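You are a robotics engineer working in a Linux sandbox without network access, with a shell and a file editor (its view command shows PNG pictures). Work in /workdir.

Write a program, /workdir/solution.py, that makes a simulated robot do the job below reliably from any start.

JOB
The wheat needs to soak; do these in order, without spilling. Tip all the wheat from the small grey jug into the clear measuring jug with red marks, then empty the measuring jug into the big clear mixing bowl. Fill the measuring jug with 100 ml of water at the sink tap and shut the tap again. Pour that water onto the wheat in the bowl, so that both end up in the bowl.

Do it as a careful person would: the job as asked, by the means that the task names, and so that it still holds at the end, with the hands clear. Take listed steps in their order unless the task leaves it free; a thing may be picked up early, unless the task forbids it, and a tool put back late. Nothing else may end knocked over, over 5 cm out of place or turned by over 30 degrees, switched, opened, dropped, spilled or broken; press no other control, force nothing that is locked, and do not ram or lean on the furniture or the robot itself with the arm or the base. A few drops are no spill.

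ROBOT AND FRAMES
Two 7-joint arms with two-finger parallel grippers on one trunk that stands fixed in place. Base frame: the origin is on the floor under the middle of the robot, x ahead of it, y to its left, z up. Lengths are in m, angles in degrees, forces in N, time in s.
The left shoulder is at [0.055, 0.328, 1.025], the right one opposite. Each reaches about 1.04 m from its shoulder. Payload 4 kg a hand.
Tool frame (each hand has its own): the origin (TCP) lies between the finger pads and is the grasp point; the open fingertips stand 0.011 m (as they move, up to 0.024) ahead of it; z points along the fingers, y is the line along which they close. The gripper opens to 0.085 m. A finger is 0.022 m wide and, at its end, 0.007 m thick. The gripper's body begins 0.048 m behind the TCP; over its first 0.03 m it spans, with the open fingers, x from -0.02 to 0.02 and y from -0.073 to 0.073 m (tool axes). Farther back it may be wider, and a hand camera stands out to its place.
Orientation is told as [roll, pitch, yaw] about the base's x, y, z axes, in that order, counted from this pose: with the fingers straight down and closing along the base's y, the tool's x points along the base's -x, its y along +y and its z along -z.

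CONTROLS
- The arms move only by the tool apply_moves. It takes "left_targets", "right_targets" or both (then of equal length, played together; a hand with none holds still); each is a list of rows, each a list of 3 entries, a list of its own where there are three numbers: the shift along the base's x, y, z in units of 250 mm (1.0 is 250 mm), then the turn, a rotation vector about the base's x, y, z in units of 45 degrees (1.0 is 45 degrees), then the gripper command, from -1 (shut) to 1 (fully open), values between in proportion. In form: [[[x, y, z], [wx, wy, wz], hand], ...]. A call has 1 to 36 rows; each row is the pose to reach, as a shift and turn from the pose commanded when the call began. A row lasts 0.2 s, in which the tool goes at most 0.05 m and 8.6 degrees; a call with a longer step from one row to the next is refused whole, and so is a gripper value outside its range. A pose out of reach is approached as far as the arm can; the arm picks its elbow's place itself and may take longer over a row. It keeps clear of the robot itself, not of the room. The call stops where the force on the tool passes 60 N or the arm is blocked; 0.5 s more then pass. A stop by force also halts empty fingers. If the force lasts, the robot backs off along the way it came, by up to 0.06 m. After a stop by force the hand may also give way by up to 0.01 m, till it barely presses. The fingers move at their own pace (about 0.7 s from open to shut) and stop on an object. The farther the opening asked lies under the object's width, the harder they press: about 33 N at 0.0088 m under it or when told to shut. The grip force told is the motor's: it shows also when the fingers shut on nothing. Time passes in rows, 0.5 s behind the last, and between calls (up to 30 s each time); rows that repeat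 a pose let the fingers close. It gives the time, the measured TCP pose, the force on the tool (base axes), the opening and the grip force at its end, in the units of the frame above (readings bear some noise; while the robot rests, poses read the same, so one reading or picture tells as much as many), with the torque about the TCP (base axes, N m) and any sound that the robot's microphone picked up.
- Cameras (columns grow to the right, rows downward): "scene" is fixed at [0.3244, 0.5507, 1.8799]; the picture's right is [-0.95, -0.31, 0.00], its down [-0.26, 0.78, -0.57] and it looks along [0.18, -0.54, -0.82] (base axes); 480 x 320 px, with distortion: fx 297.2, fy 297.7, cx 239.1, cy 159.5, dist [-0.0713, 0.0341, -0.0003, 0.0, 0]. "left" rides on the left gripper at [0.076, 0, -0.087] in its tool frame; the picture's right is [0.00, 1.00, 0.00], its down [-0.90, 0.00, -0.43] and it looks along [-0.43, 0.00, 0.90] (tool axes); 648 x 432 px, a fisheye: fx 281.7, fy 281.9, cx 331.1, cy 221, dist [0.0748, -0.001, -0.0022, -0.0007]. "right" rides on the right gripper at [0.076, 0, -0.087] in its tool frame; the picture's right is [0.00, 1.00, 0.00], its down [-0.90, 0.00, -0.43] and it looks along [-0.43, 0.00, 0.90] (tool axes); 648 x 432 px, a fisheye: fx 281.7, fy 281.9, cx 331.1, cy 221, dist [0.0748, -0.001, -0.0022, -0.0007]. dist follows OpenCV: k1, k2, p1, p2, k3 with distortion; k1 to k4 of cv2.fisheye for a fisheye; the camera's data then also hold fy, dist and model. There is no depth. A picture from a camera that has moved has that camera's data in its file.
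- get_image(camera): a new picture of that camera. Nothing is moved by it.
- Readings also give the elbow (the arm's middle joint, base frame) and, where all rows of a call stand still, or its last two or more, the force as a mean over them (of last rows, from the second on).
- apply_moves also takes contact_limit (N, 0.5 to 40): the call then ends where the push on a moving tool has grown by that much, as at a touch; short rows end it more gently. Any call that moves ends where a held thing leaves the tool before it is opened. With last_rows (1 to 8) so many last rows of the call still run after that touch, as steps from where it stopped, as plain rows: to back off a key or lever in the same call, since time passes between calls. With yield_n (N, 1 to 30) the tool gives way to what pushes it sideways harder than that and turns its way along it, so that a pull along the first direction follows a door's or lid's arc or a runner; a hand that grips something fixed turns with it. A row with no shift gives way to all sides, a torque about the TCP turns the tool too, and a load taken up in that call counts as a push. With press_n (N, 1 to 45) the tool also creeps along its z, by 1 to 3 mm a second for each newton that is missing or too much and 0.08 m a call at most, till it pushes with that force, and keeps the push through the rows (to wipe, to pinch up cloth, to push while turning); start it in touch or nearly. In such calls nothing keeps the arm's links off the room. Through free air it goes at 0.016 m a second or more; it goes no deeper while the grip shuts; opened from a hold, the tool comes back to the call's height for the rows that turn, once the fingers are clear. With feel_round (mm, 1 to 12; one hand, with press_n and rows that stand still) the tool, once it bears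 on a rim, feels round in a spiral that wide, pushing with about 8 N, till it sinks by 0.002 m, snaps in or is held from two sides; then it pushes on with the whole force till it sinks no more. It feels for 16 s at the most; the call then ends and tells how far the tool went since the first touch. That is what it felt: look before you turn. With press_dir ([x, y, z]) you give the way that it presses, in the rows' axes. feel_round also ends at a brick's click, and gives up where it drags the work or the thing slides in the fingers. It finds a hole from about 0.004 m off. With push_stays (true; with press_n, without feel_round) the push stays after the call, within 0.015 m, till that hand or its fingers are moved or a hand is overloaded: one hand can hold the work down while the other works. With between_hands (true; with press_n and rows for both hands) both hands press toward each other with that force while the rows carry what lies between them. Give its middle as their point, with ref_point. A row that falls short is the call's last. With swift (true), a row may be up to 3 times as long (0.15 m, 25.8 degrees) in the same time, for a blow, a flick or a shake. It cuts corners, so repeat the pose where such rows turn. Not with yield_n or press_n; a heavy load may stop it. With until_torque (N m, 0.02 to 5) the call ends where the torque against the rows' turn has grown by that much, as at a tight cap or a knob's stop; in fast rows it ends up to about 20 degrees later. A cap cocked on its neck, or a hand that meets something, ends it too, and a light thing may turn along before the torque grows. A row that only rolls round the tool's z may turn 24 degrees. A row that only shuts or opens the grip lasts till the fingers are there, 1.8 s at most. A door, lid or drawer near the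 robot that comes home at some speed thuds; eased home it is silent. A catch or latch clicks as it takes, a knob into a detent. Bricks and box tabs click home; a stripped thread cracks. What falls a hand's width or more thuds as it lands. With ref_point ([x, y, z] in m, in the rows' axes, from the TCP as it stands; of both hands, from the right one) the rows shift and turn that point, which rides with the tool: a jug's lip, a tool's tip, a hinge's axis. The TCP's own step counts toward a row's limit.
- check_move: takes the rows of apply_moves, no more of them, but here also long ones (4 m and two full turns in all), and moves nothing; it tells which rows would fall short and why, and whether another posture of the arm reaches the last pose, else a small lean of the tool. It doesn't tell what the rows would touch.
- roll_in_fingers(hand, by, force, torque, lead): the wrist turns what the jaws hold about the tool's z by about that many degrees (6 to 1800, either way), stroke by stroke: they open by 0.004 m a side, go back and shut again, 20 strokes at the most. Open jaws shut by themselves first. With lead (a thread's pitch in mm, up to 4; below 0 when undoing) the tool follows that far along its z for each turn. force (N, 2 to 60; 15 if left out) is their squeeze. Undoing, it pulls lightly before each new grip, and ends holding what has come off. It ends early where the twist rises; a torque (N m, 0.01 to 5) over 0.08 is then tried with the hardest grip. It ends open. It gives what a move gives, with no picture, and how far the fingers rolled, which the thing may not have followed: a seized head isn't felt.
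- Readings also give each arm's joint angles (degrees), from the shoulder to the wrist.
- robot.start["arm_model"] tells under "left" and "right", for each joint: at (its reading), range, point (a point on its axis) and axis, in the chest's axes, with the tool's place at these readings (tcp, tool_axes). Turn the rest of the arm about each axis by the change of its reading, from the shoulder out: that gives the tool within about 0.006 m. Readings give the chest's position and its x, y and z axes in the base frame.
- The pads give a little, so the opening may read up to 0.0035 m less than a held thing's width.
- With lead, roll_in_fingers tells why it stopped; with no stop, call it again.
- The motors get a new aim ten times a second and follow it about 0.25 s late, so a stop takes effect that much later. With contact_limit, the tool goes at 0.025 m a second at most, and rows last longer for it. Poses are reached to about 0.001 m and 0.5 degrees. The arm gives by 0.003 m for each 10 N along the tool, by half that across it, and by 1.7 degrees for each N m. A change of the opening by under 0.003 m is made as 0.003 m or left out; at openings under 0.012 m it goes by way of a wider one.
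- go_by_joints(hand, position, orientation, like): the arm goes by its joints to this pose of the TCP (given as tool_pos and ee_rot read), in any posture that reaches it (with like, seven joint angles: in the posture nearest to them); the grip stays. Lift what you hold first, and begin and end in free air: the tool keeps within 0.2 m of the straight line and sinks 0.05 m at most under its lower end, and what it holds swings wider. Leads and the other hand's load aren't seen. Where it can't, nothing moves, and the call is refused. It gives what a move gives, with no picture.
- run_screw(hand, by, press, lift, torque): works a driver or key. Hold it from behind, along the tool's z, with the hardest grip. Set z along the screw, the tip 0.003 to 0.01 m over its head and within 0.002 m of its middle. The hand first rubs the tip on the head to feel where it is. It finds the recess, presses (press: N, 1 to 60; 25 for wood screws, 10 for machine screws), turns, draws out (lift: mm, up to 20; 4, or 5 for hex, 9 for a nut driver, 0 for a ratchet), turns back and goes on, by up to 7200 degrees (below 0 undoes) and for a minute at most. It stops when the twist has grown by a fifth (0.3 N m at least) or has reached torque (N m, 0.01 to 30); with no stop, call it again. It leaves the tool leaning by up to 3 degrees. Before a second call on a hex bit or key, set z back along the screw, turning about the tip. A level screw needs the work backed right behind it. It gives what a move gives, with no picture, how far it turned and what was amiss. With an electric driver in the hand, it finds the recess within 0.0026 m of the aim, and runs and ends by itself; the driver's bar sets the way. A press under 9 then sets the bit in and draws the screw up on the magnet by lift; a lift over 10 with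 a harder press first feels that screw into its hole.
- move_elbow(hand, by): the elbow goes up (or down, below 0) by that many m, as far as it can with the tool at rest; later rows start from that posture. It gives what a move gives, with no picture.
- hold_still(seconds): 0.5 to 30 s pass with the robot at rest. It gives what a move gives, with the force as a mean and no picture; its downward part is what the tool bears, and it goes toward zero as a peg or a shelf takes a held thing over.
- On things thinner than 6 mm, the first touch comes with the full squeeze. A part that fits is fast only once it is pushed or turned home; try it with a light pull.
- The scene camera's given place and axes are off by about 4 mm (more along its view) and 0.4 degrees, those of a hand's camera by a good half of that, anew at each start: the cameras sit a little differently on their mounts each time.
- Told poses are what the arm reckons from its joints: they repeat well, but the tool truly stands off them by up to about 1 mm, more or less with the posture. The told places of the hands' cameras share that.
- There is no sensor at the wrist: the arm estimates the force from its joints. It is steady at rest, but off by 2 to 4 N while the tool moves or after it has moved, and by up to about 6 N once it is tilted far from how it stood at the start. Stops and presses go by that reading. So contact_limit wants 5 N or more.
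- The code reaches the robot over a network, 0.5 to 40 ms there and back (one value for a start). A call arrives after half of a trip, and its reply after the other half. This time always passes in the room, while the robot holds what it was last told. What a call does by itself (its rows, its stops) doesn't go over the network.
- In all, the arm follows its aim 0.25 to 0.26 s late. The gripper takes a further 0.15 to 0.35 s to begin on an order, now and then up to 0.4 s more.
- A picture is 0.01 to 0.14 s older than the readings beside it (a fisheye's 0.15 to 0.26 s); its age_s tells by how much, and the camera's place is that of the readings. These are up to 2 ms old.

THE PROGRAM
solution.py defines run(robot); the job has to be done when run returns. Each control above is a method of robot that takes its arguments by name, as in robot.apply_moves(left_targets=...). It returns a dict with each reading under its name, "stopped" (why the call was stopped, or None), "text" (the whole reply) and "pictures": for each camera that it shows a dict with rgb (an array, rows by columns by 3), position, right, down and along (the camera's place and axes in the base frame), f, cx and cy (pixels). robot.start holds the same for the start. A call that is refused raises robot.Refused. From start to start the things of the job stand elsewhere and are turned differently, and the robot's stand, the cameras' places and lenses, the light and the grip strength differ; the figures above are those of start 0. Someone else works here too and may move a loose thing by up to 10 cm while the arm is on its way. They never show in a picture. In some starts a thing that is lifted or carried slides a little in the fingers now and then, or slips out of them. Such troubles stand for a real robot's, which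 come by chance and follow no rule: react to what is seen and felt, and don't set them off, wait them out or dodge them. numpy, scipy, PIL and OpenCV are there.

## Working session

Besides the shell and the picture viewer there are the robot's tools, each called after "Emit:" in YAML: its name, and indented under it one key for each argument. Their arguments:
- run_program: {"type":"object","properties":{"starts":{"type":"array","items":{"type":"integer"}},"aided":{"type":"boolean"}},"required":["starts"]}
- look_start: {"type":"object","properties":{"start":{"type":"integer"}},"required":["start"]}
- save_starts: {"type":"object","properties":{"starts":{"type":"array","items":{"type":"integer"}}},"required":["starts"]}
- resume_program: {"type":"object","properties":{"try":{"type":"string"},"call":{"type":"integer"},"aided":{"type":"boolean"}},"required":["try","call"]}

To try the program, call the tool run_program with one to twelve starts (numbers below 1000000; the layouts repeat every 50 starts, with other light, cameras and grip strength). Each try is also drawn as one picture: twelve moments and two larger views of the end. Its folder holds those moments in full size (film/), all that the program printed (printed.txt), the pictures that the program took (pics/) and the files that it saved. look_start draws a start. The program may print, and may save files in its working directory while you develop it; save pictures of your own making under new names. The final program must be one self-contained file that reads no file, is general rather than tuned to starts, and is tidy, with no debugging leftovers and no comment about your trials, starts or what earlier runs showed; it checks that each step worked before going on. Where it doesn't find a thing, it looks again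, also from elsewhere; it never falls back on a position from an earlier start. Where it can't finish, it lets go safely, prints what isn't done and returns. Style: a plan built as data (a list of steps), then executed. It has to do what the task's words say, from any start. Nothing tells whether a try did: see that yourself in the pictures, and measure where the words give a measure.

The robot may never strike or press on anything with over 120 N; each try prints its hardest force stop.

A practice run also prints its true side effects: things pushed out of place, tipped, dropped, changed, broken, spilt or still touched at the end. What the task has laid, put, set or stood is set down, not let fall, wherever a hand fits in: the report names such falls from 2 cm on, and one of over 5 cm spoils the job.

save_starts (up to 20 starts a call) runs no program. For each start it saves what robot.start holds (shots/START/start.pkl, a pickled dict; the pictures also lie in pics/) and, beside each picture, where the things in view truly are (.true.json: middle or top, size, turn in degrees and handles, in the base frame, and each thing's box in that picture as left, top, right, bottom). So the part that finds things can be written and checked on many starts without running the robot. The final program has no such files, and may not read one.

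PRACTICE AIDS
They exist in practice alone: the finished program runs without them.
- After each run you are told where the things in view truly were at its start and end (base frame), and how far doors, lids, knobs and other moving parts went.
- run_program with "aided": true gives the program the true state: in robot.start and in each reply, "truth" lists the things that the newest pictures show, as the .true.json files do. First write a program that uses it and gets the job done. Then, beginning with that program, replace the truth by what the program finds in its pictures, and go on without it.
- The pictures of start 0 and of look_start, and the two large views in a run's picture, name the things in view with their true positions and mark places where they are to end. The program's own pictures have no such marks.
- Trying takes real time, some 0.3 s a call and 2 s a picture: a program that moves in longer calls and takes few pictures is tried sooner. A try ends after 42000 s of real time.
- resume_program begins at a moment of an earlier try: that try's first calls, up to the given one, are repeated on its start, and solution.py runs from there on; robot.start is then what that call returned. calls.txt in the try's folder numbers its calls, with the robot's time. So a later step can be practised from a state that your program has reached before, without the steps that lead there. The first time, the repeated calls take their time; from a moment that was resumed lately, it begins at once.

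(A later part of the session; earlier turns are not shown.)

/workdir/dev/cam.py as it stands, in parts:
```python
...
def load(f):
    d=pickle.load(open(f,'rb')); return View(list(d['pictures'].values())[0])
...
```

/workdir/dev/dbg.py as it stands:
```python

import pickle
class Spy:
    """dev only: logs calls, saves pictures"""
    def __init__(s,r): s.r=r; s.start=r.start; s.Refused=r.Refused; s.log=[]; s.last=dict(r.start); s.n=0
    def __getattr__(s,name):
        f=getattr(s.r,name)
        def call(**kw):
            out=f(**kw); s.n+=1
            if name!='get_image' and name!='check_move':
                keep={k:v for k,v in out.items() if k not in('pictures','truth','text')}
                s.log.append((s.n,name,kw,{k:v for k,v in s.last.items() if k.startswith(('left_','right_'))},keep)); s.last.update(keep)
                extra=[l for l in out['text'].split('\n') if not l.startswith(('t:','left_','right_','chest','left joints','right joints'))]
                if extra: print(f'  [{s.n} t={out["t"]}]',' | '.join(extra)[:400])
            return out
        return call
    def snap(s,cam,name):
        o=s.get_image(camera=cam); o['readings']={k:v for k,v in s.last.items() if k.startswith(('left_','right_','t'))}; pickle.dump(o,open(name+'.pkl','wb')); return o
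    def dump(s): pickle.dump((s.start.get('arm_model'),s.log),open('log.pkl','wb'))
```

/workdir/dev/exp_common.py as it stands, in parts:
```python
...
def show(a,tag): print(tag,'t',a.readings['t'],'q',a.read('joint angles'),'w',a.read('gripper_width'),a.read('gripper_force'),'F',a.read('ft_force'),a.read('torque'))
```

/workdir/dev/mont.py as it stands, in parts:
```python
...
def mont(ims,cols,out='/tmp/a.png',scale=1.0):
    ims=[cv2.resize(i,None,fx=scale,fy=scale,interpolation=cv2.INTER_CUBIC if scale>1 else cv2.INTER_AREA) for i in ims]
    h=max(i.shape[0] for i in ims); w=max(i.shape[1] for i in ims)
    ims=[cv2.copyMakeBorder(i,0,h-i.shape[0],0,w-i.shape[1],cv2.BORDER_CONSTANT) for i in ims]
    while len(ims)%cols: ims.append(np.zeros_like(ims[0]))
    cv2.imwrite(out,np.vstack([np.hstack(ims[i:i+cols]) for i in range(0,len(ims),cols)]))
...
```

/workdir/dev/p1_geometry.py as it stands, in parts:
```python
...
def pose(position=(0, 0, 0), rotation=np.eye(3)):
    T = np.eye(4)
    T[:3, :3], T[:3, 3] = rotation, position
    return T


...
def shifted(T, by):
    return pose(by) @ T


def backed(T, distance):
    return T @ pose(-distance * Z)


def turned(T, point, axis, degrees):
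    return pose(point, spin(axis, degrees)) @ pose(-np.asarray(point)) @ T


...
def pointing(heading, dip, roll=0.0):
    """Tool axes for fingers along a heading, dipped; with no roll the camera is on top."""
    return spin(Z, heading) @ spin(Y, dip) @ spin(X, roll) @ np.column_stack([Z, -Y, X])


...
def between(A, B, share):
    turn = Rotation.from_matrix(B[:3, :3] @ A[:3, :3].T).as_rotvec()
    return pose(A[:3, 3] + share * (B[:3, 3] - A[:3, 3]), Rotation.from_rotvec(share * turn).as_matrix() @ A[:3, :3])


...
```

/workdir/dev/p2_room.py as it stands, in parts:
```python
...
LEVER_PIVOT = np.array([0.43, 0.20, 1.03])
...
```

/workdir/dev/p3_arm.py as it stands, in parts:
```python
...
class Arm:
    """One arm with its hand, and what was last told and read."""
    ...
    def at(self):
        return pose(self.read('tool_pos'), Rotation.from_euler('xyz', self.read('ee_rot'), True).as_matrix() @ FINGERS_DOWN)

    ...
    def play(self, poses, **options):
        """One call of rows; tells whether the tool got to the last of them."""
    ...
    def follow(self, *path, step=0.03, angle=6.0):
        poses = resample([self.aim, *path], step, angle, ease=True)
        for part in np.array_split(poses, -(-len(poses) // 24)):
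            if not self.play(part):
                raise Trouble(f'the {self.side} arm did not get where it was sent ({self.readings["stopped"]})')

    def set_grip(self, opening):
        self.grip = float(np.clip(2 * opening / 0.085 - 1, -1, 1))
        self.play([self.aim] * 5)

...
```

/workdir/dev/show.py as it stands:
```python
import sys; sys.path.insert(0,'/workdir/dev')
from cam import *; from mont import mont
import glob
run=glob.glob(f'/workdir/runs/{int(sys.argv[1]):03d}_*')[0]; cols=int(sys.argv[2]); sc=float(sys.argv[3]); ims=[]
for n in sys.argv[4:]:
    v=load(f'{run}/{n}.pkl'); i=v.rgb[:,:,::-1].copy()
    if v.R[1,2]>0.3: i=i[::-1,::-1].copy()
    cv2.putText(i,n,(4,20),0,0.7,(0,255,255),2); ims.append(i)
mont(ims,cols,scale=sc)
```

View /tmp/a.png

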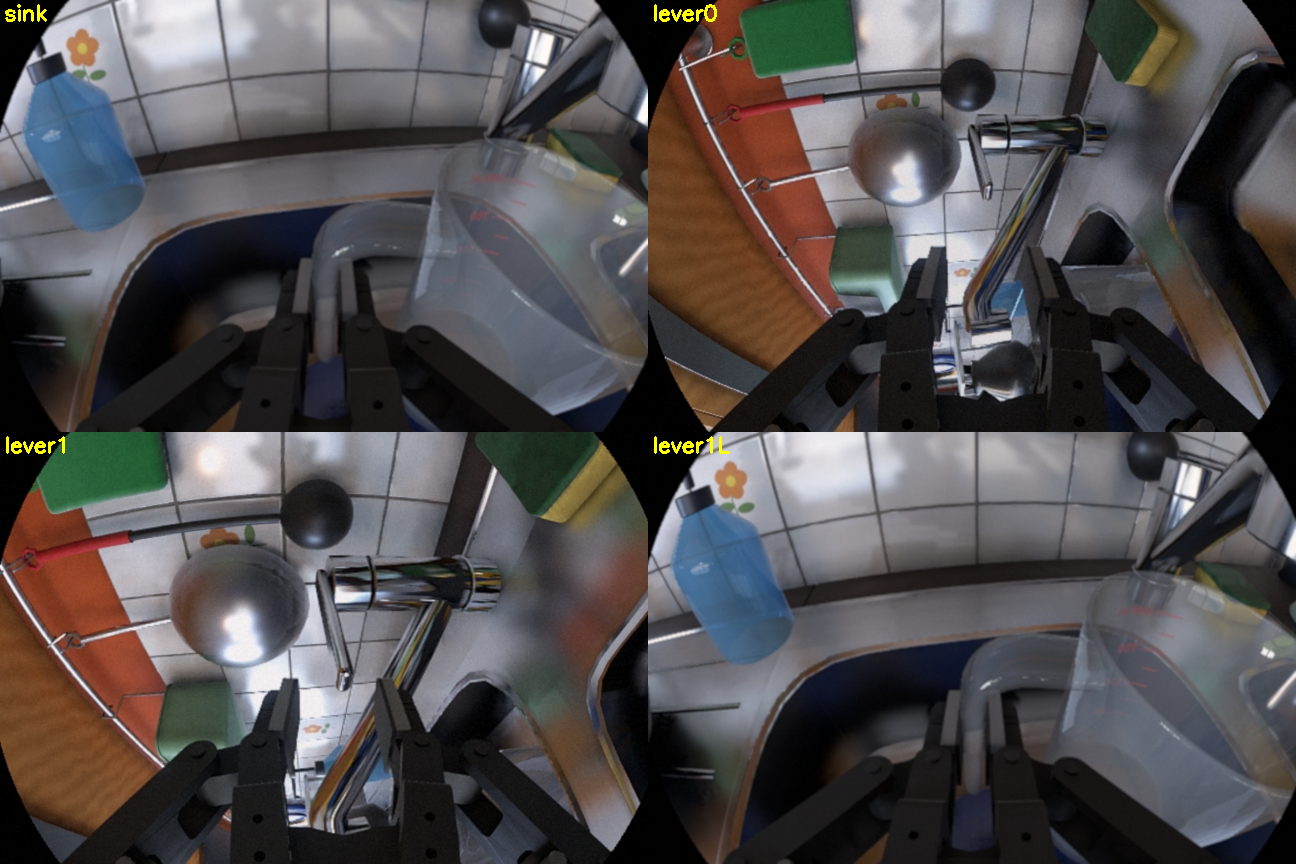

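```bash
cd /workdir; python - <<'E'
import pickle
am,log=pickle.load(open('/workdir/runs/008_start4/log.pkl','rb'))
open('dev/am4.py','w').write('AM4='+repr(am)+'\n')
E
cat > dev/exp_tap.py <<'E'
def run(robot):
    np.set_printoptions(precision=3,suppress=True,linewidth=200)
    print(list(robot.start))
    robot=Spy(robot)
    try: job(robot)
    finally: robot.dump(); print('\n'*3000)
def job(robot):
    rd=dict(robot.hold_still(seconds=1.0))
    robot.start=dict(robot.start); robot.start.update(rd); robot.start.setdefault('arm_model',AM4)
    L,R=Arm(robot,'left',rd),Arm(robot,'right',rd); L.grip=-1.0; R.grip=2*0.035/0.085-1
    corner=np.array([0.47,0.01]); K=np.append(corner,0)
    def weigh(tag,s=1.0,pic=False):
        o=robot.hold_still(seconds=s); rd.update(o)
        ang=''
        if pic:
            t=robot.snap('right',tag+'R')['truth']; robot.snap('left',tag+'L'); ang=[x['now'] for x in t if x['name']=='kitchen tap']
        print(tag,o['t'],'L',o['left_mean force'],o['left_torque'],o['left_tool_pos'],'R',o['right_mean force'],ang)
    weigh('a'); weigh('a');
    g=backed(pose(K+[0.345,0.20,1.050],pointing(22,5,90)),0.002)
    R.follow(backed(g,0.05),g,step=0.012); weigh('at',pic=True)
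    R.set_grip(0); show(R,'pinched'); weigh('pinched',pic=True)
    piv=K+LEVER_PIVOT
    for a in (1,2,3,4,5,6):
        R.play([turned(g,piv,Y,a)]*2); weigh(f'o{a}',0.5); weigh(f'o{a}',0.5,pic=True); weigh(f'o{a}',0.5)
    R.play([turned(g,piv,Y,2),turned(g,piv,Y,0),turned(g,piv,Y,-0.5)]); 
    for i in range(4): weigh('shut',0.5)
    weigh('shut',2,pic=True); robot.snap('scene','scene')
E
cat dev/p1_geometry.py dev/p2_room.py dev/p3_arm.py dev/dbg.py dev/exp_common.py dev/am4.py dev/exp_tap.py > solution.py
```

```text
(no output)
```

Emit:
resume_program:
  try: "008_start4"
  call: 111
  aided: true

```text
start 4: the program ran to its end; ended at 245 s after 56 calls; force stops 0; side effects: tap lever is still touched; picture: runs/009_start4/film.png
truly, at the start (base frame, m): wheat cup middle [0.475, -0.332, 0.941], turned 103.0 degrees; measuring jug middle [0.484, -0.122, 0.975], turned 1.0 degrees; weighing bowl middle [0.76, -0.1, 0.996], turned -90.0 degrees; dishwasher start button middle [0.382, -0.4, 0.771], slid to -0.0 (shut 0.0, open 0.002); kettle switch middle [0.704, -0.261, 0.941], turned to 0.0 degrees (shut 0.0, open 14.0); dishwasher program dial middle [0.373, -0.15, 0.777], turned to 0.0 degrees (shut 0.0, open 240.0); tare button middle [0.664, -0.145, 0.926], slid to -0.0 (shut 0.0, open 0.003); kettle lid middle [0.779, -0.342, 1.118], turned to -0.0 degrees (shut 0.0, open 82.0); kettle middle [0.752, -0.348, 1.017], turned -165.0 degrees
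truly, at the end (base frame, m): wheat cup middle [0.485, -0.333, 0.941], turned -20.0 degrees; measuring jug middle [0.725, 0.349, 0.923], turned 77.0 degrees; weighing bowl middle [0.76, -0.1, 0.996], turned -90.0 degrees; kitchen tap middle [0.878, 0.21, 1.042], turned to 1.5 degrees (shut 0.0, open 28.0); kitchen tap spout middle [0.825, 0.255, 1.009], turned to 0.3 degrees (shut -15.0, open 55.0); ladle middle [0.96, 0.185, 1.195], turned 0.0 degrees; steel sieve middle [0.951, 0.3, 1.215], turned -180.0 degrees; lunch plate middle [0.68, 0.41, 0.768], turned -111.0 degrees; sponge middle [0.875, 0.08, 0.919]; soap dispenser middle [0.89, 0.615, 0.978], turned -140.0 degrees; scrubbing pad middle [0.966, 0.105, 1.262], turned 82.0 degrees; soap pump middle [0.882, 0.624, 1.092], slid to -0.0 (shut 0.0, open 0.013); black jug middle [0.746, 0.767, 0.975], turned -50.0 degrees; kitchen scale middle [0.749, -0.102, 0.917], turned -82.0 degrees; hanging cup middle [0.935, -0.1, 1.243], turned -90.0 degrees; grey rag middle [0.873, 0.57, 1.245], its own corners [[0.867, 0.664, 1.208], [0.86, 0.489, 1.211], [0.891, 0.482, 1.213], [0.884, 0.655, 1.212]], 25% lying open
truly, parts that move: dishwasher start button slides from 0 (shut) to 2 (open) mm: -0 at the start, -0 to -0 on the way, -0 at the end; kettle switch turns from 0 (shut) to 14 (open) degrees: 0 at the start, 0 to 0 on the way, 0 at the end; dishwasher program dial turns from 0 (shut) to 240 (open) degrees: 0 at the start, 0 to 0 on the way, 0 at the end; tare button slides from 0 (shut) to 3 (open) mm: -0 at the start, -0 to -0 on the way, -0 at the end; kettle lid turns from 0 (shut) to 82 (open) degrees: -0 at the start, -0 to -0 on the way, -0 at the end; right lower cupboard flap turns from 0 (shut)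 to 85 (open) degrees: 0 at the start, 0 to 0 on the way, 0 at the end; dishwasher power button slides from 0 (shut) to 2 (open) mm: -0 at the start, -0 to -0 on the way, -0 at the end; washer lid turns from 0 (shut) to 95 (open) degrees: -0 at the start, -0 to -0 on the way, -0 at the end
```

```bash
cd /workdir; grep . runs/009_start4/printed.txt; python dev/show.py 9 2 1.0 atR pinchedR o6R o6L
```

```text
['stopped', 'text', 't', 'left_tool_pos', 'left_ee_rot', 'left_ft_force', 'left_torque', 'left_gripper_width', 'left_gripper_force', 'left_joint angles', 'left_elbow', 'right_tool_pos', 'right_ee_rot', 'right_ft_force', 'right_torque', 'right_gripper_width', 'right_gripper_force', 'right_joint angles', 'right_elbow', 'chest position', 'chest axes', 'taken', 'truth', 'pictures', 'arm_model']
a 203.9 L [-3.54, 1.94, -3.06] [-0.13, -0.74, 0.09] [0.7336, 0.4284, 0.9512] R [-3.13, -2.06, 0.62] 
a 205.4 L [-3.5, 1.95, -3.1] [-0.14, -0.74, 0.1] [0.7336, 0.4284, 0.9512] R [-3.13, -2.06, 0.6] 
at 209.4 L [-3.45, 1.96, -3.1] [-0.14, -0.72, 0.07] [0.7336, 0.4284, 0.9512] R [-2.79, -2.13, 0.32] [-0.0]
pinched t 211.5 q [ 42.2  59.3   0.2  61.7 -39.1 -33.2 -57.8] w 0.0099 23.2 F [-1.8 -1.2  5.3] [ 0.21 -0.49 -0.05]
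pinched 213.0 L [-3.45, 1.96, -3.19] [-0.13, -0.74, 0.07] [0.7335, 0.4284, 0.9512] R [-1.85, -1.17, 5.28] [1.9]
o1 215.0 L [-3.44, 1.97, -3.27] [-0.13, -0.74, 0.06] [0.7335, 0.4284, 0.9513] R [-1.37, 0.03, 9.62] 
o1 216.0 L [-3.45, 1.97, -3.29] [-0.12, -0.73, 0.07] [0.7335, 0.4284, 0.9513] R [-1.45, -0.11, 9.6] [2.3]
o1 217.1 L [-3.47, 1.99, -3.3] [-0.1, -0.72, 0.09] [0.7335, 0.4284, 0.9513] R [-1.49, -0.23, 9.6] 
o2 219.0 L [-3.48, 1.99, -3.29] [-0.11, -0.73, 0.07] [0.7334, 0.4283, 0.9513] R [-3.84, -2.41, 8.58] 
o2 220.0 L [-3.5, 2.01, -3.31] [-0.12, -0.73, 0.06] [0.7334, 0.4283, 0.9513] R [-3.69, -2.2, 8.73] [2.9]
o2 221.0 L [-3.46, 2.02, -3.36] [-0.11, -0.73, 0.08] [0.7334, 0.4284, 0.9513] R [-3.58, -2.01, 8.82] 
o3 223.0 L [-3.65, 1.87, -2.89] [-0.04, -0.71, 0.12] [0.7334, 0.4284, 0.9513] R [-4.44, -2.04, 8.2] 
o3 224.0 L [-3.68, 1.84, -2.94] [-0.05, -0.72, 0.13] [0.7334, 0.4284, 0.9513] R [-4.39, -2.04, 8.25] [3.6]
o3 225.0 L [-3.69, 1.84, -3.0] [-0.04, -0.72, 0.11] [0.7334, 0.4284, 0.9513] R [-4.37, -2.05, 8.3] 
o4 226.9 L [-3.71, 1.84, -3.12] [-0.01, -0.72, 0.12] [0.7335, 0.4284, 0.9512] R [-3.1, -2.2, 7.84] 
o4 228.0 L [-3.68, 1.84, -3.17] [-0.01, -0.72, 0.12] [0.7335, 0.4284, 0.9512] R [-2.28, -1.69, 8.07] [4.3]
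o4 229.0 L [-3.65, 1.82, -3.24] [0.01, -0.71, 0.12] [0.7335, 0.4284, 0.9512] R [-2.4, -2.02, 8.12] 
o5 230.9 L [-3.68, 1.82, -3.37] [0.02, -0.73, 0.11] [0.7335, 0.4285, 0.9511] R [-3.97, -1.65, 8.07] 
o5 231.9 L [-3.68, 1.8, -3.45] [0.03, -0.7, 0.1] [0.7335, 0.4284, 0.9511] R [-3.1, -0.85, 7.58] [5.2]
o5 233.0 L [-3.67, 1.79, -3.55] [0.05, -0.71, 0.12] [0.7335, 0.4284, 0.9511] R [-3.15, -1.08, 7.66] 
o6 234.9 L [-3.64, 1.79, -3.75] [0.06, -0.72, 0.11] [0.7335, 0.4284, 0.9511] R [-4.59, -3.17, 9.18] 
o6 235.9 L [-3.62, 1.78, -3.87] [0.07, -0.73, 0.1] [0.7335, 0.4284, 0.951] R [-3.85, -2.44, 9.06] [6.2]
o6 237.0 L [-3.65, 1.79, -3.98] [0.08, -0.72, 0.11] [0.7335, 0.4284, 0.951] R [-3.82, -2.52, 9.08] 
shut 239.1 L [-3.59, 1.46, -4.22] [0.1, -0.75, 0.17] [0.7335, 0.4284, 0.9511] R [-2.7, -2.76, 12.09] 
shut 240.1 L [-3.61, 1.48, -4.23] [0.1, -0.72, 0.16] [0.7335, 0.4284, 0.951] R [-2.73, -2.71, 12.07] 
shut 241.1 L [-3.62, 1.48, -4.24] [0.11, -0.73, 0.17] [0.7335, 0.4284, 0.951] R [-2.75, -2.67, 12.02] 
shut 242.1 L [-3.59, 1.46, -4.22] [0.1, -0.72, 0.17] [0.7335, 0.4284, 0.951] R [-2.76, -2.65, 12.0] 
shut 244.6 L [-3.59, 1.45, -4.25] [0.12, -0.71, 0.16] [0.7335, 0.4284, 0.951] R [-2.78, -2.62, 11.94] [1.5]
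```

View /tmp/a.png

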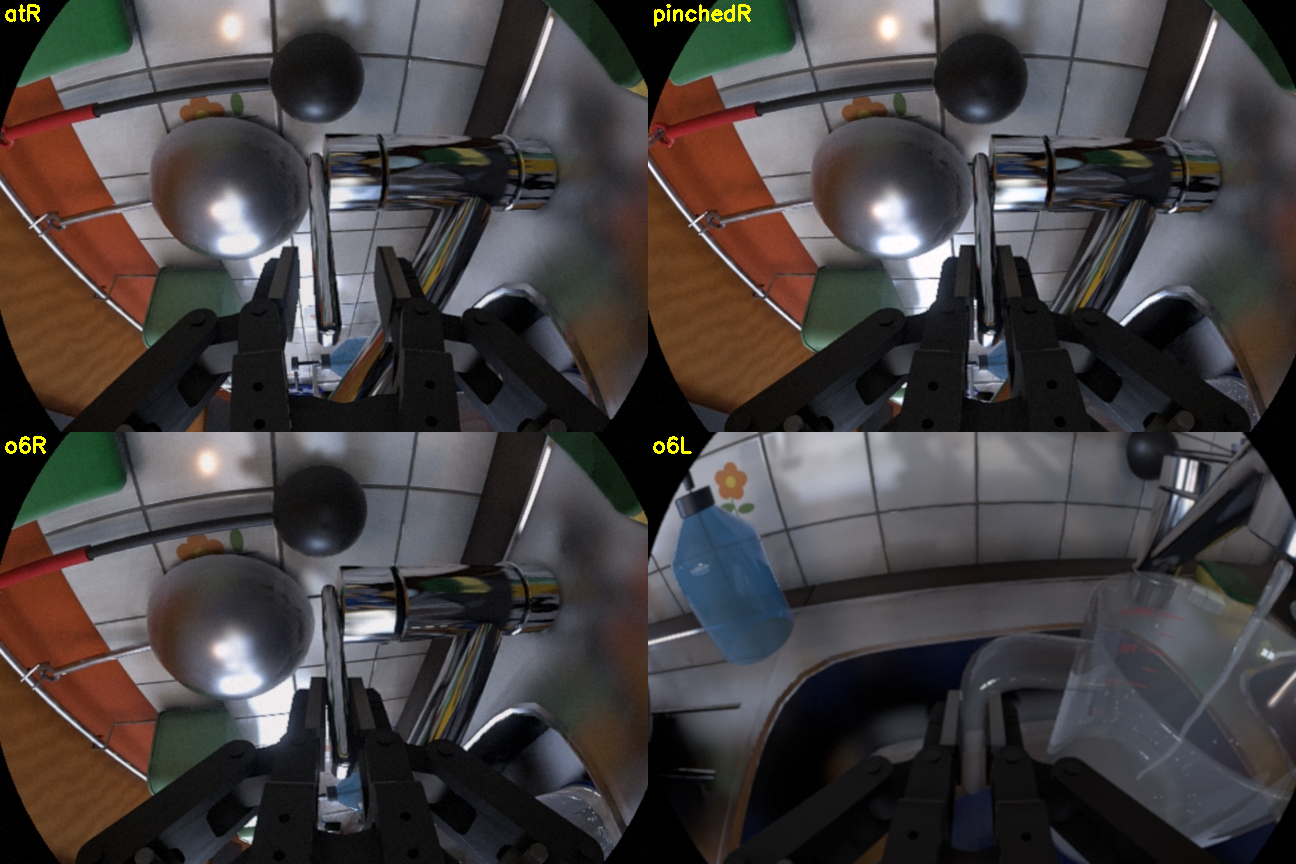

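```bash
cd /workdir; python - <<'E'
import pickle
am,log=pickle.load(open('/workdir/runs/009_start4/log.pkl','rb'))
for n,name,kw,b,o in log:
    print(n,name,o['t'],o['left_joint angles'],o['left_ft_force'],o.get('left_mean force'),o['left_ee_rot'],o['chest position'],o['left_elbow'])
import sys; sys.path.insert(0,'dev')
from cam import *; from mont import mont
ims=[load(f'runs/009_start4/{n}.pkl').rgb[100:432,380:648,::-1] for n in ('atL','o3L','o5L','shutL')]
mont([np.clip(i*1.5,0,255).astype(np.uint8) for i in ims],4,scale=1.7)
E
tail -n 5 runs/009_start4/calls.txt
```

```text
1 hold_still 202.4 [128.3, -50.7, 139.2, 114.6, 28.7, -37.3, 17.4] [-3.5, 1.9, -3.1] [-3.53, 1.96, -3.05] [-0.1, 71.9, 169.8] [0.0001, -0.0001, 1.0246] [0.273, 0.5729, 1.2951]
2 hold_still 203.9 [128.3, -50.7, 139.2, 114.6, 28.7, -37.3, 17.4] [-3.5, 1.9, -3.1] [-3.54, 1.94, -3.06] [-0.1, 71.9, 169.8] [0.0001, -0.0001, 1.0246] [0.273, 0.5729, 1.2951]
3 hold_still 205.4 [128.3, -50.7, 139.2, 114.6, 28.7, -37.3, 17.4] [-3.5, 1.8, -3.2] [-3.5, 1.95, -3.1] [-0.1, 71.9, 169.8] [0.0001, -0.0001, 1.0246] [0.273, 0.5729, 1.2951]
4 apply_moves 207.9 [128.3, -50.7, 139.2, 114.6, 28.7, -37.3, 17.4] [-3.4, 1.9, -3.0] None [-0.1, 71.9, 169.8] [0.0001, -0.0001, 1.0246] [0.273, 0.5729, 1.2951]
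5 hold_still 209.4 [128.3, -50.7, 139.2, 114.6, 28.7, -37.3, 17.4] [-3.4, 2.0, -3.1] [-3.45, 1.96, -3.1] [-0.1, 71.9, 169.8] [0.0001, -0.0001, 1.0246] [0.273, 0.5729, 1.2951]
8 apply_moves 211.5 [128.3, -50.7, 139.2, 114.6, 28.7, -37.3, 17.4] [-3.4, 2.0, -3.1] [-3.46, 1.96, -3.12] [-0.2, 71.9, 169.7] [-0.0, -0.0001, 1.0246] [0.273, 0.5729, 1.2951]
9 hold_still 213.0 [128.3, -50.7, 139.2, 114.6, 28.7, -37.3, 17.4] [-3.5, 2.1, -3.2] [-3.45, 1.96, -3.19] [-0.2, 71.9, 169.7] [-0.0, -0.0001, 1.0246] [0.273, 0.5729, 1.2951]
12 apply_moves 214.0 [128.3, -50.7, 139.2, 114.6, 28.7, -37.3, 17.4] [-3.3, 1.9, -3.3] None [-0.2, 71.9, 169.7] [-0.0, -0.0001, 1.0246] [0.273, 0.5729, 1.2951]
13 hold_still 215.0 [128.3, -50.7, 139.2, 114.6, 28.7, -37.3, 17.4] [-3.4, 2.1, -3.3] [-3.44, 1.97, -3.27] [-0.2, 71.9, 169.7] [-0.0, -0.0001, 1.0246] [0.273, 0.5729, 1.2951]
14 hold_still 216.0 [128.3, -50.7, 139.2, 114.6, 28.7, -37.3, 17.4] [-3.5, 2.1, -3.3] [-3.45, 1.97, -3.29] [-0.2, 71.9, 169.7] [-0.0, -0.0001, 1.0246] [0.273, 0.5729, 1.2951]
17 hold_still 217.1 [128.4, -50.7, 139.2, 114.6, 28.7, -37.3, 17.4] [-3.4, 1.9, -3.3] [-3.47, 1.99, -3.3] [-0.3, 71.9, 169.7] [-0.0, -0.0001, 1.0246] [0.273, 0.5729, 1.2951]
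18 apply_moves 218.0 [128.3, -50.7, 139.2, 114.6, 28.7, -37.3, 17.4] [-3.4, 2.0, -3.2] None [-0.3, 71.9, 169.6] [-0.0001, -0.0002, 1.0246] [0.273, 0.5729, 1.2951]
19 hold_still 219.0 [128.4, -50.7, 139.2, 114.6, 28.7, -37.3, 17.4] [-3.5, 2.0, -3.3] [-3.48, 1.99, -3.29] [-0.3, 71.9, 169.6] [-0.0001, -0.0002, 1.0246] [0.273, 0.5729, 1.2951]
20 hold_still 220.0 [128.4, -50.7, 139.3, 114.6, 28.7, -37.3, 17.4] [-3.5, 2.1, -3.3] [-3.5, 2.01, -3.31] [-0.3, 71.9, 169.6] [-0.0001, -0.0002, 1.0246] [0.273, 0.5729, 1.2951]
23 hold_still 221.0 [128.4, -50.7, 139.3, 114.6, 28.7, -37.3, 17.5] [-3.6, 1.9, -3.4] [-3.46, 2.02, -3.36] [-0.3, 71.9, 169.6] [-0.0001, -0.0002, 1.0246] [0.273, 0.5729, 1.2951]
24 apply_moves 221.9 [128.4, -50.7, 139.3, 114.6, 28.7, -37.3, 17.5] [-3.6, 1.8, -2.9] None [-0.4, 71.9, 169.6] [-0.0001, -0.0002, 1.0246] [0.273, 0.5729, 1.2951]
25 hold_still 223.0 [128.4, -50.7, 139.3, 114.6, 28.7, -37.3, 17.5] [-3.7, 1.8, -2.9] [-3.65, 1.87, -2.89] [-0.4, 71.9, 169.6] [-0.0001, -0.0002, 1.0246] [0.273, 0.5729, 1.2951]
26 hold_still 224.0 [128.4, -50.7, 139.3, 114.6, 28.7, -37.3, 17.5] [-3.6, 1.8, -3.0] [-3.68, 1.84, -2.94] [-0.4, 71.9, 169.5] [-0.0001, -0.0002, 1.0246] [0.273, 0.5729, 1.2951]
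29 hold_still 225.0 [128.4, -50.7, 139.3, 114.6, 28.7, -37.3, 17.5] [-3.7, 1.8, -3.0] [-3.69, 1.84, -3.0] [-0.4, 71.9, 169.5] [-0.0001, -0.0002, 1.0246] [0.273, 0.5729, 1.2951]
30 apply_moves 225.9 [128.4, -50.7, 139.3, 114.6, 28.7, -37.3, 17.5] [-3.7, 1.8, -3.0] None [-0.5, 71.9, 169.5] [-0.0001, -0.0002, 1.0246] [0.273, 0.5729, 1.2951]
31 hold_still 226.9 [128.4, -50.7, 139.3, 114.6, 28.7, -37.3, 17.5] [-3.8, 1.8, -3.1] [-3.71, 1.84, -3.12] [-0.5, 71.9, 169.4] [-0.0, -0.0001, 1.0246] [0.273, 0.5729, 1.2951]
32 hold_still 228.0 [128.4, -50.7, 139.3, 114.6, 28.7, -37.3, 17.5] [-3.6, 1.8, -3.2] [-3.68, 1.84, -3.17] [-0.5, 71.9, 169.4] [-0.0, -0.0001, 1.0246] [0.273, 0.5729, 1.2951]
35 hold_still 229.0 [128.4, -50.7, 139.3, 114.6, 28.7, -37.3, 17.5] [-3.7, 1.8, -3.3] [-3.65, 1.82, -3.24] [-0.6, 71.9, 169.4] [-0.0, -0.0001, 1.0246] [0.273, 0.5729, 1.2951]
36 apply_moves 229.9 [128.4, -50.7, 139.3, 114.6, 28.7, -37.3, 17.5] [-3.7, 1.8, -3.2] None [-0.6, 71.9, 169.3] [-0.0001, -0.0002, 1.0246] [0.2739, 0.5729, 1.2952]
37 hold_still 230.9 [128.4, -50.7, 139.3, 114.6, 28.7, -37.3, 17.5] [-3.8, 1.8, -3.4] [-3.68, 1.82, -3.37] [-0.7, 71.9, 169.3] [-0.0, -0.0001, 1.0246] [0.2739, 0.5729, 1.2952]
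38 hold_still 231.9 [128.4, -50.7, 139.3, 114.6, 28.7, -37.3, 17.6] [-3.6, 1.8, -3.4] [-3.68, 1.8, -3.45] [-0.7, 71.9, 169.2] [-0.0, -0.0001, 1.0246] [0.2739, 0.5729, 1.2952]
41 hold_still 233.0 [128.4, -50.6, 139.4, 114.6, 28.6, -37.4, 17.6] [-3.8, 1.7, -3.6] [-3.67, 1.79, -3.55] [-0.7, 71.9, 169.2] [-0.0, -0.0001, 1.0246] [0.2741, 0.5719, 1.2951]
42 apply_moves 233.9 [128.4, -50.6, 139.4, 114.6, 28.6, -37.4, 17.6] [-3.8, 1.8, -3.7] None [-0.8, 71.9, 169.1] [-0.0001, -0.0002, 1.0246] [0.2741, 0.5719, 1.2951]
43 hold_still 234.9 [128.5, -50.6, 139.4, 114.7, 28.6, -37.4, 17.6] [-3.7, 1.8, -3.8] [-3.64, 1.79, -3.75] [-0.9, 71.9, 169.1] [-0.0001, -0.0002, 1.0246] [0.2741, 0.5719, 1.2951]
44 hold_still 235.9 [128.5, -50.6, 139.4, 114.7, 28.6, -37.4, 17.6] [-3.6, 1.9, -3.9] [-3.62, 1.78, -3.87] [-0.9, 71.9, 169.0] [-0.0, -0.0001, 1.0246] [0.2741, 0.5719, 1.2951]
47 hold_still 237.0 [128.5, -50.6, 139.4, 114.7, 28.6, -37.4, 17.6] [-3.6, 1.8, -4.0] [-3.65, 1.79, -3.98] [-1.0, 71.9, 169.0] [-0.0, -0.0001, 1.0246] [0.2741, 0.5719, 1.2951]
48 apply_moves 238.1 [128.5, -50.6, 139.4, 114.7, 28.6, -37.4, 17.6] [-3.6, 1.4, -4.3] None [-1.0, 71.9, 168.9] [-0.0001, -0.0002, 1.0246] [0.2741, 0.5719, 1.2951]
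49 hold_still 239.1 [128.5, -50.6, 139.4, 114.7, 28.6, -37.4, 17.6] [-3.6, 1.4, -4.4] [-3.59, 1.46, -4.22] [-1.1, 71.9, 168.9] [-0.0, -0.0002, 1.0246] [0.2741, 0.5719, 1.2951]
50 hold_still 240.1 [128.5, -50.6, 139.4, 114.7, 28.6, -37.4, 17.6] [-3.7, 1.5, -4.2] [-3.61, 1.48, -4.23] [-1.0, 71.9, 168.9] [-0.0, -0.0002, 1.0246] [0.2741, 0.5719, 1.2951]
51 hold_still 241.1 [128.5, -50.6, 139.4, 114.7, 28.6, -37.4, 17.6] [-3.5, 1.4, -4.3] [-3.62, 1.48, -4.24] [-1.0, 71.9, 168.9] [-0.0, -0.0001, 1.0246] [0.2741, 0.5719, 1.2951]
52 hold_still 242.1 [128.5, -50.6, 139.4, 114.7, 28.6, -37.4, 17.6] [-3.6, 1.4, -4.2] [-3.59, 1.46, -4.22] [-1.1, 71.9, 168.9] [-0.0, -0.0001, 1.0246] [0.2741, 0.5719, 1.2951]
53 hold_still 244.6 [128.5, -50.6, 139.4, 114.7, 28.6, -37.4, 17.7] [-3.5, 1.4, -4.2] [-3.59, 1.45, -4.25] [-1.1, 71.9, 168.9] [-0.0, -0.0001, 1.0246] [0.2741, 0.5719, 1.2951]
163 242.1 s hold_still
164 244.6 s hold_still
165 244.7 s get_image
166 244.7 s get_image
167 244.7 s get_image
```

View /tmp/a.png

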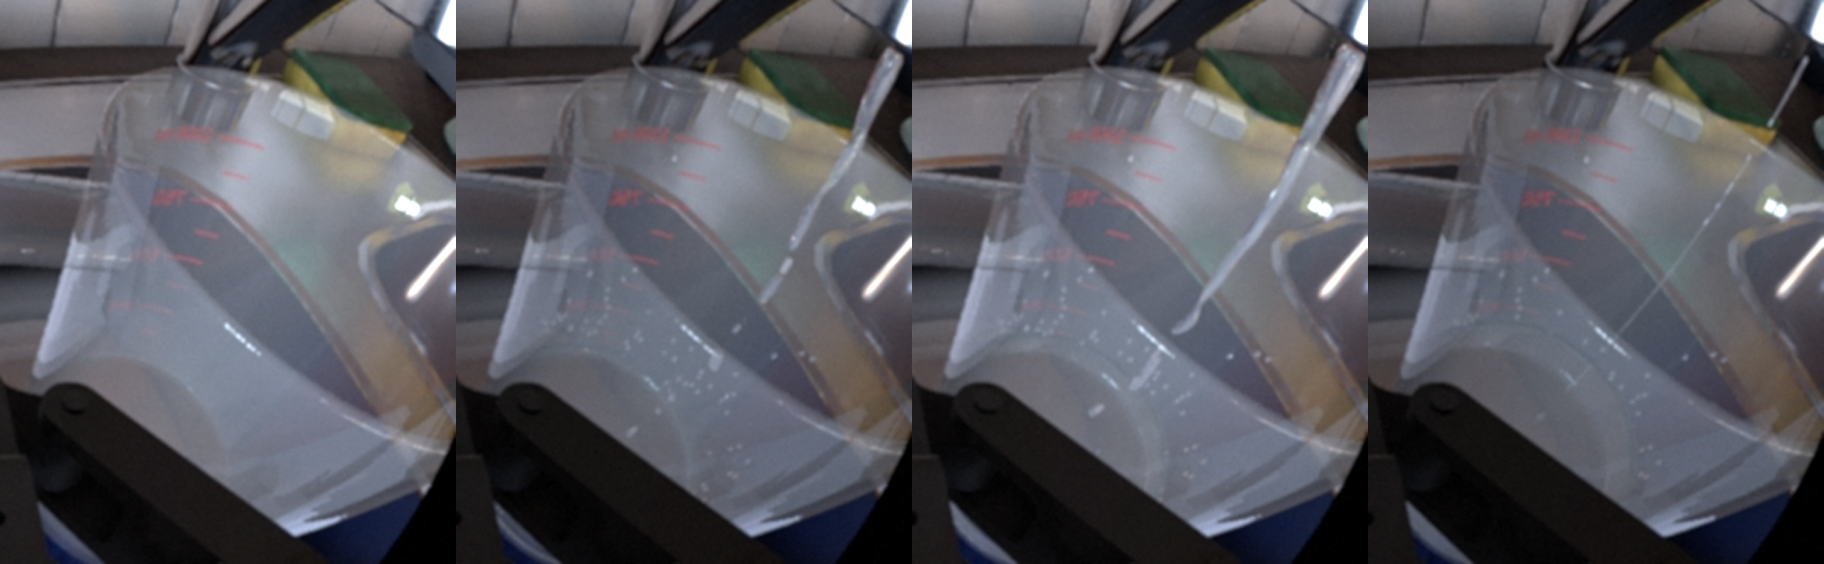

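```bash
cd /workdir
cat > dev/exp_tap.py <<'E'
def run(robot):
    np.set_printoptions(precision=3,suppress=True,linewidth=200)
    robot=Spy(robot)
    try: job(robot)
    finally: robot.dump(); print('\n'*3000)
def job(robot):
    rd=dict(robot.start)
    L,R=Arm(robot,'left',rd),Arm(robot,'right',rd); L.grip=-1.0; R.grip=2*0.035/0.085-1
    corner=np.array([0.47,0.01]); K=np.append(corner,0)
    def weigh(tag,s=1.0,pic=False):
        o=robot.hold_still(seconds=s); rd.update(o)
        ang=''
        if pic:
            t=robot.snap('right',tag+'R')['truth']; robot.snap('left',tag+'L'); ang=[x['now'] for x in t if x['name']=='kitchen tap']
        print(tag,o['t'],'L',o['left_mean force'],o['left_torque'],o['left_ee_rot'],'R',o['right_mean force'],o['right_tool_pos'],ang)
    home=L.aim
    def wiggles(tag):
        for name,T in (('down',shifted(home,-0.012*Z)),('mix',turned(shifted(home,[-0.008,0.004,-0.008]),home[:3,3],[1,0.5,1],2))):
            for i in range(4):
                L.play([between(home,T,s) for s in (0.5,1,1,0.7,0.4,0.2,0.07,0)]); weigh(tag+name,1.5)
    wiggles('empty')
    R.set_grip(0.03)
    g=backed(pose(K+[0.345,0.20,1.055],pointing(22,0,90)),0.002)
    R.follow(backed(g,0.05),g,step=0.012); weigh('at',pic=True)
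    R.play([shifted(g,-0.002*k*Z) for k in range(1,11)],contact_limit=6); show(R,'touch'); weigh('touch',pic=True)
    top=R.at[2,3]+0.015; print('top',top)
    g[2,3]=top-0.005; R.follow(g); R.set_grip(0.017); weigh('fork',pic=True)
    piv=K+LEVER_PIVOT
    R.play([shifted(turned(g,piv,Y,a),0.0035*Z) for a in (2,4,4.5)])
    for i in range(11): weigh('flow',0.5,pic=i==3)
    R.play([shifted(turned(g,piv,Y,a),-0.0035*Z) for a in (2,0,-0.5)]);
    for i in range(3): weigh('shut',0.5)
    weigh('shut',2,pic=True)
    R.follow(g); weigh('free',2,pic=True)
    wiggles('full'); print(robot.n)
E
cat dev/p1_geometry.py dev/p2_room.py dev/p3_arm.py dev/dbg.py dev/exp_common.py dev/exp_tap.py > solution.py
```

```text
(no output)
```

Emit:
resume_program:
  try: "008_start4"
  call: 111
  aided: true

```text
start 4: the program crashed; ended at 245 s after 26 calls; force stops 0; side effects: tap lever is still touched; picture: runs/010_start4/film.png
truly, at the start (base frame, m): wheat cup middle [0.475, -0.332, 0.941], turned 103.0 degrees; measuring jug middle [0.484, -0.122, 0.975], turned 1.0 degrees; weighing bowl middle [0.76, -0.1, 0.996], turned -90.0 degrees; dishwasher start button middle [0.382, -0.4, 0.771], slid to -0.0 (shut 0.0, open 0.002); kettle switch middle [0.704, -0.261, 0.941], turned to 0.0 degrees (shut 0.0, open 14.0); dishwasher program dial middle [0.373, -0.15, 0.777], turned to 0.0 degrees (shut 0.0, open 240.0); tare button middle [0.664, -0.145, 0.926], slid to -0.0 (shut 0.0, open 0.003); kettle lid middle [0.779, -0.342, 1.118], turned to -0.0 degrees (shut 0.0, open 82.0); kettle middle [0.752, -0.348, 1.017], turned -165.0 degrees
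truly, at the end (base frame, m): measuring jug middle [0.726, 0.349, 0.924], turned 78.0 degrees; weighing bowl middle [0.76, -0.1, 0.996], turned -90.0 degrees; kitchen tap spout middle [0.825, 0.255, 1.009], turned to -0.0 degrees (shut -15.0, open 55.0); kitchen tap middle [0.877, 0.21, 1.041], turned to -0.0 degrees (shut 0.0, open 28.0); sponge middle [0.875, 0.08, 0.919]; lunch plate middle [0.68, 0.41, 0.768], turned -111.0 degrees; steel sieve middle [0.951, 0.3, 1.215], turned -180.0 degrees; ladle middle [0.96, 0.185, 1.195], turned 0.0 degrees; soap dispenser middle [0.89, 0.615, 0.978], turned -140.0 degrees; scrubbing pad middle [0.966, 0.105, 1.262], turned 82.0 degrees; soap pump middle [0.882, 0.624, 1.092], slid to -0.0 (shut 0.0, open 0.013); black jug middle [0.746, 0.767, 0.975], turned -50.0 degrees; kitchen scale middle [0.749, -0.102, 0.917], turned -82.0 degrees; grey rag middle [0.873, 0.57, 1.245], its own corners [[0.867, 0.664, 1.208], [0.86, 0.489, 1.211], [0.891, 0.482, 1.213], [0.884, 0.655, 1.212]], 25% lying open; hanging cup middle [0.935, -0.1, 1.243], turned -90.0 degrees; hanging tub middle [0.931, 0.6, 1.298], turned -90.0 degrees
truly, parts that move: dishwasher start button slides from 0 (shut) to 2 (open) mm: -0 at the start, -0 to -0 on the way, -0 at the end; kettle switch turns from 0 (shut) to 14 (open) degrees: 0 at the start, 0 to 0 on the way, 0 at the end; dishwasher program dial turns from 0 (shut) to 240 (open) degrees: 0 at the start, 0 to 0 on the way, 0 at the end; tare button slides from 0 (shut) to 3 (open) mm: -0 at the start, -0 to -0 on the way, -0 at the end; kettle lid turns from 0 (shut) to 82 (open) degrees: -0 at the start, -0 to -0 on the way, -0 at the end; kitchen tap spout turns from -15 (shut) to 55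 (open) degrees: -0 at the start, -0 to -0 on the way, -0 at the end; kitchen tap turns from 0 (shut) to 28 (open) degrees: -0 at the start, -0 to -0 on the way, -0 at the end; soap pump slides from 0 (shut) to 13 (open) mm: -0 at the start, -0 to -0 on the way, -0 at the end













































































































































































































































































































































































































































































































































































































































































































































































































































































































































































































































































































































































































































































































































































































































































































































































































































































































































































































































































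Traceback (most recent call last):
  File "solution.py", line 362, in run
    try: job(robot)
         ~~~^^^^^^^
  File "solution.py", line 385, in job
    g[2,3]=top-0.005; R.follow(g); R.set_grip(0.017); weigh('fork',pic=True)
                      ~~~~~~~~^^^
  File "solution.py", line 281, in follow
    raise Trouble(f'the {self.side} arm did not get where it was sent ({self.readings["stopped"]})')
<run_path>.Trouble: the right arm did not get where it was sent (None)
```

```bash
cd /workdir; grep . runs/010_start4/printed.txt
```

```text
emptydown 205.0 L [-3.44, 0.97, -0.74] [0.04, -0.29, 0.15] [-0.1, 71.9, 169.8] R [-3.13, -2.06, 0.61] [0.7569, 0.1863, 1.0672] 
emptydown 209.1 L [-3.91, -0.79, -1.71] [0.12, -0.37, 0.32] [-0.2, 71.9, 169.8] R [-3.14, -2.04, 0.63] [0.7569, 0.1862, 1.0672] 
emptydown 213.2 L [-2.92, -0.01, -2.27] [-0.06, -0.58, 0.14] [-0.1, 71.9, 169.8] R [-3.14, -2.01, 0.61] [0.7568, 0.1863, 1.0672] 
emptydown 217.4 L [-3.02, 1.84, -2.92] [-0.08, -0.57, -0.12] [-0.1, 71.9, 169.8] R [-3.15, -1.99, 0.6] [0.7569, 0.1863, 1.0672] 
emptymix 221.5 L [-3.05, 0.03, -4.49] [-0.17, -0.59, 0.31] [0.1, 71.8, 170.2] R [-2.69, -2.03, 0.44] [0.7568, 0.1864, 1.0672] 
emptymix 225.6 L [-4.47, 1.24, -3.51] [-0.17, -0.66, 0.14] [-0.5, 72.1, 169.5] R [-2.72, -2.03, 0.45] [0.7569, 0.1862, 1.0672] 
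emptymix 229.7 L [-3.14, 0.96, -2.13] [-0.13, -0.4, 0.21] [-0.6, 71.9, 169.5] R [-2.64, -1.58, 0.38] [0.7569, 0.1862, 1.0672] 
emptymix 233.8 L [-3.14, 2.41, -3.94] [-0.24, -0.69, -0.17] [0.3, 71.9, 170.5] R [-2.54, -1.72, 0.28] [0.7569, 0.1862, 1.0672] 
at 239.4 L [-3.18, 2.32, -3.98] [-0.23, -0.7, -0.16] [0.3, 71.9, 170.5] R [-3.85, -2.36, 1.32] [0.8126, 0.2092, 1.0552] [-0.0]
touch t 241.9 q [ 41.6  62.2  -1.2  62.9 -31.6 -40.5 -63.8] w 0.0314 3.4 F [-3.7 -2.8  6.8] [-0.21 -0.2  -0.04]
touch 243.4 L [-3.17, 2.31, -3.94] [-0.23, -0.71, -0.17] [0.2, 71.9, 170.5] R [-3.68, -2.87, 6.94] [0.8129, 0.2097, 1.0438] [-0.0]
top 1.0588
Traceback (most recent call last):
  File "solution.py", line 362, in run
    try: job(robot)
         ~~~^^^^^^^
  File "solution.py", line 385, in job
    g[2,3]=top-0.005; R.follow(g); R.set_grip(0.017); weigh('fork',pic=True)
                      ~~~~~~~~^^^
  File "solution.py", line 281, in follow
    raise Trouble(f'the {self.side} arm did not get where it was sent ({self.readings["stopped"]})')
<run_path>.Trouble: the right arm did not get where it was sent (None)
```

```bash
cd /workdir
python - <<'E'
import pickle,numpy as np
am,log=pickle.load(open('/workdir/runs/010_start4/log.pkl','rb'))
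for n,name,kw,b,o in log[-4:]:
    print(n,name,{k:(v if k!='right_targets' else (len(v),np.round(v[-1][0],4)*250)) for k,v in kw.items()},{k:v for k,v in o.items() if not k.startswith(('left','chest'))})
E
tail -n 8 runs/010_start4/calls.txt
```

```text
19 hold_still {'seconds': 1.0} {'stopped': None, 't': 239.4, 'right_tool_pos': [0.8126, 0.2092, 1.0552], 'right_ee_rot': [-89.7, -0.2, 112.2], 'right_ft_force': [-3.9, -2.4, 1.3], 'right_mean force': [-3.85, -2.36, 1.32], 'right_torque': [-0.09, 0.17, 0.02], 'right_gripper_width': 0.0294, 'right_gripper_force': 0.1, 'right_joint angles': [41.7, 60.7, -0.9, 62.9, -33.2, -38.4, -62.4], 'right_elbow': [0.338, -0.0901, 1.2309]}
22 apply_moves {'right_targets': (10, array([  0.,   0., -20.])), 'contact_limit': 6} {'stopped': None, 't': 241.9, 'right_tool_pos': [0.8129, 0.2097, 1.0439], 'right_ee_rot': [-90.5, -0.2, 112.2], 'right_ft_force': [-3.7, -2.8, 6.8], 'right_torque': [-0.21, -0.2, -0.04], 'right_gripper_width': 0.0314, 'right_gripper_force': 3.4, 'right_joint angles': [41.6, 62.2, -1.2, 62.9, -31.6, -40.5, -63.8], 'right_elbow': [0.3421, -0.087, 1.221], "right joints allow a turn about the tool's z of": [230.0, -360.0]}
23 hold_still {'seconds': 1.0} {'stopped': None, 't': 243.4, 'right_tool_pos': [0.8129, 0.2097, 1.0438], 'right_ee_rot': [-90.6, -0.2, 112.2], 'right_ft_force': [-3.7, -2.8, 7.0], 'right_mean force': [-3.68, -2.87, 6.94], 'right_torque': [-0.21, -0.2, -0.03], 'right_gripper_width': 0.0314, 'right_gripper_force': 3.9, 'right_joint angles': [41.6, 62.2, -1.1, 62.8, -31.6, -40.5, -63.8], 'right_elbow': [0.3421, -0.087, 1.221]}
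26 apply_moves {'right_targets': (4, array([ 0.25, -0.45,  9.9 ]))} {'stopped': None, 't': 244.8, 'right_tool_pos': [0.8127, 0.2094, 1.0449], 'right_ee_rot': [-89.6, 0.1, 112.2], 'right_ft_force': [-3.3, -2.5, 3.2], 'right_torque': [-0.21, 0.13, -0.05], 'right_gripper_width': 0.0301, 'right_gripper_force': 0.4, 'right_joint angles': [41.6, 61.6, -1.0, 62.9, -32.7, -39.1, -62.6], 'right_elbow': [0.3401, -0.0879, 1.225], "right joints allow a turn about the tool's z of": [230.0, -360.0]}
130 239.4 s hold_still
131 239.4 s get_image
132 239.4 s get_image
133 241.9 s apply_moves
134 243.4 s hold_still
135 243.4 s get_image
136 243.5 s get_image
137 244.8 s apply_moves
```

```bash
cd /workdir; python - <<'E'
import pickle,numpy as np
for r in ('009','010'):
  am,log=pickle.load(open(f'/workdir/runs/{r}_start4/log.pkl','rb'))
  cmd=np.array([0.757, 0.1864, 1.067])
  for n,name,kw,b,o in log:
    if 'right_targets' in kw:
        cmd=cmd+np.array(kw['right_targets'][-1][0])*0.25
        print(r,n,o['t'],'cmd',cmd.round(4),'miss',((o['right_tool_pos']-cmd)*1000).round(1),o['right_ee_rot'],o['right_ft_force'],o['right_torque'],o['right_gripper_width'],o['right_gripper_force'])
E
python dev/show.py 10 2 1.0 atR touchR
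```

```text
009 4 207.9 cmd [0.8134 0.2093 1.05  ] miss [-0.7  0.1 -0.1] [-84.6, -0.2, 111.9] [-3.1, -2.1, 0.2] [-0.02, -0.25, -0.07] 0.0349 0.0
009 8 211.5 cmd [0.8134 0.2093 1.05  ] miss [0.8 0.2 8.4] [-86.3, -0.4, 111.8] [-1.8, -1.2, 5.3] [0.21, -0.49, -0.05] 0.0099 23.2
009 12 214.0 cmd [0.8127 0.209  1.0433] miss [ 1.5  0.4 15.9] [-85.3, -0.5, 112.0] [-1.3, 0.3, 9.6] [0.33, -0.7, -0.46] 0.0102 23.6
009 18 218.0 cmd [0.8131 0.209  1.0448] miss [ 1.5  0.3 15.2] [-84.3, -0.9, 112.0] [-3.9, -2.5, 8.5] [0.38, -0.88, -0.03] 0.0109 23.4
009 24 221.9 cmd [0.8135 0.209  1.0463] miss [ 1.4  0.3 15. ] [-83.2, -1.2, 112.0] [-4.4, -1.9, 8.5] [0.31, -1.05, -0.51] 0.0109 22.5
009 30 225.9 cmd [0.8139 0.209  1.0478] miss [ 1.4  0.5 14.5] [-82.5, -1.5, 111.9] [-4.2, -3.1, 7.7] [0.34, -0.82, -0.07] 0.0112 23.3
009 36 229.9 cmd [0.8144 0.209  1.0492] miss [ 1.2  0.3 14.3] [-81.6, -1.8, 112.0] [-4.0, -1.8, 8.2] [0.11, -1.06, -0.06] 0.0112 23.3
009 42 233.9 cmd [0.8149 0.209  1.0507] miss [ 1.6  0.2 14.4] [-80.6, -2.2, 111.9] [-4.4, -3.2, 9.4] [0.34, -0.76, 0.05] 0.0112 22.9
009 48 238.1 cmd [0.8121 0.209  1.041 ] miss [ 1.6  0.1 17.1] [-86.5, 0.0, 112.1] [-2.8, -2.8, 12.2] [0.36, -0.41, 0.06] 0.0099 23.6
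010 17 235.6 cmd [0.757  0.1864 1.067 ] miss [-0.1 -0.1  0.2] [-80.2, 0.2, 112.0] [-2.6, -1.6, 0.2] [-0.26, -0.05, -0.01] 0.0294 0.0
010 18 237.9 cmd [0.8128 0.2096 1.0549] miss [-0.2 -0.7  0.2] [-89.7, -0.2, 112.2] [-3.9, -2.2, 1.1] [-0.17, 0.15, -0.05] 0.0294 0.1
010 22 241.9 cmd [0.8128 0.2096 1.0349] miss [0.1 0.1 9. ] [-90.5, -0.2, 112.2] [-3.7, -2.8, 6.8] [-0.21, -0.2, -0.04] 0.0314 3.4
010 26 244.8 cmd [0.8131 0.2091 1.0448] miss [-0.4  0.3  0.1] [-89.6, 0.1, 112.2] [-3.3, -2.5, 3.2] [-0.21, 0.13, -0.05] 0.0301 0.4
```

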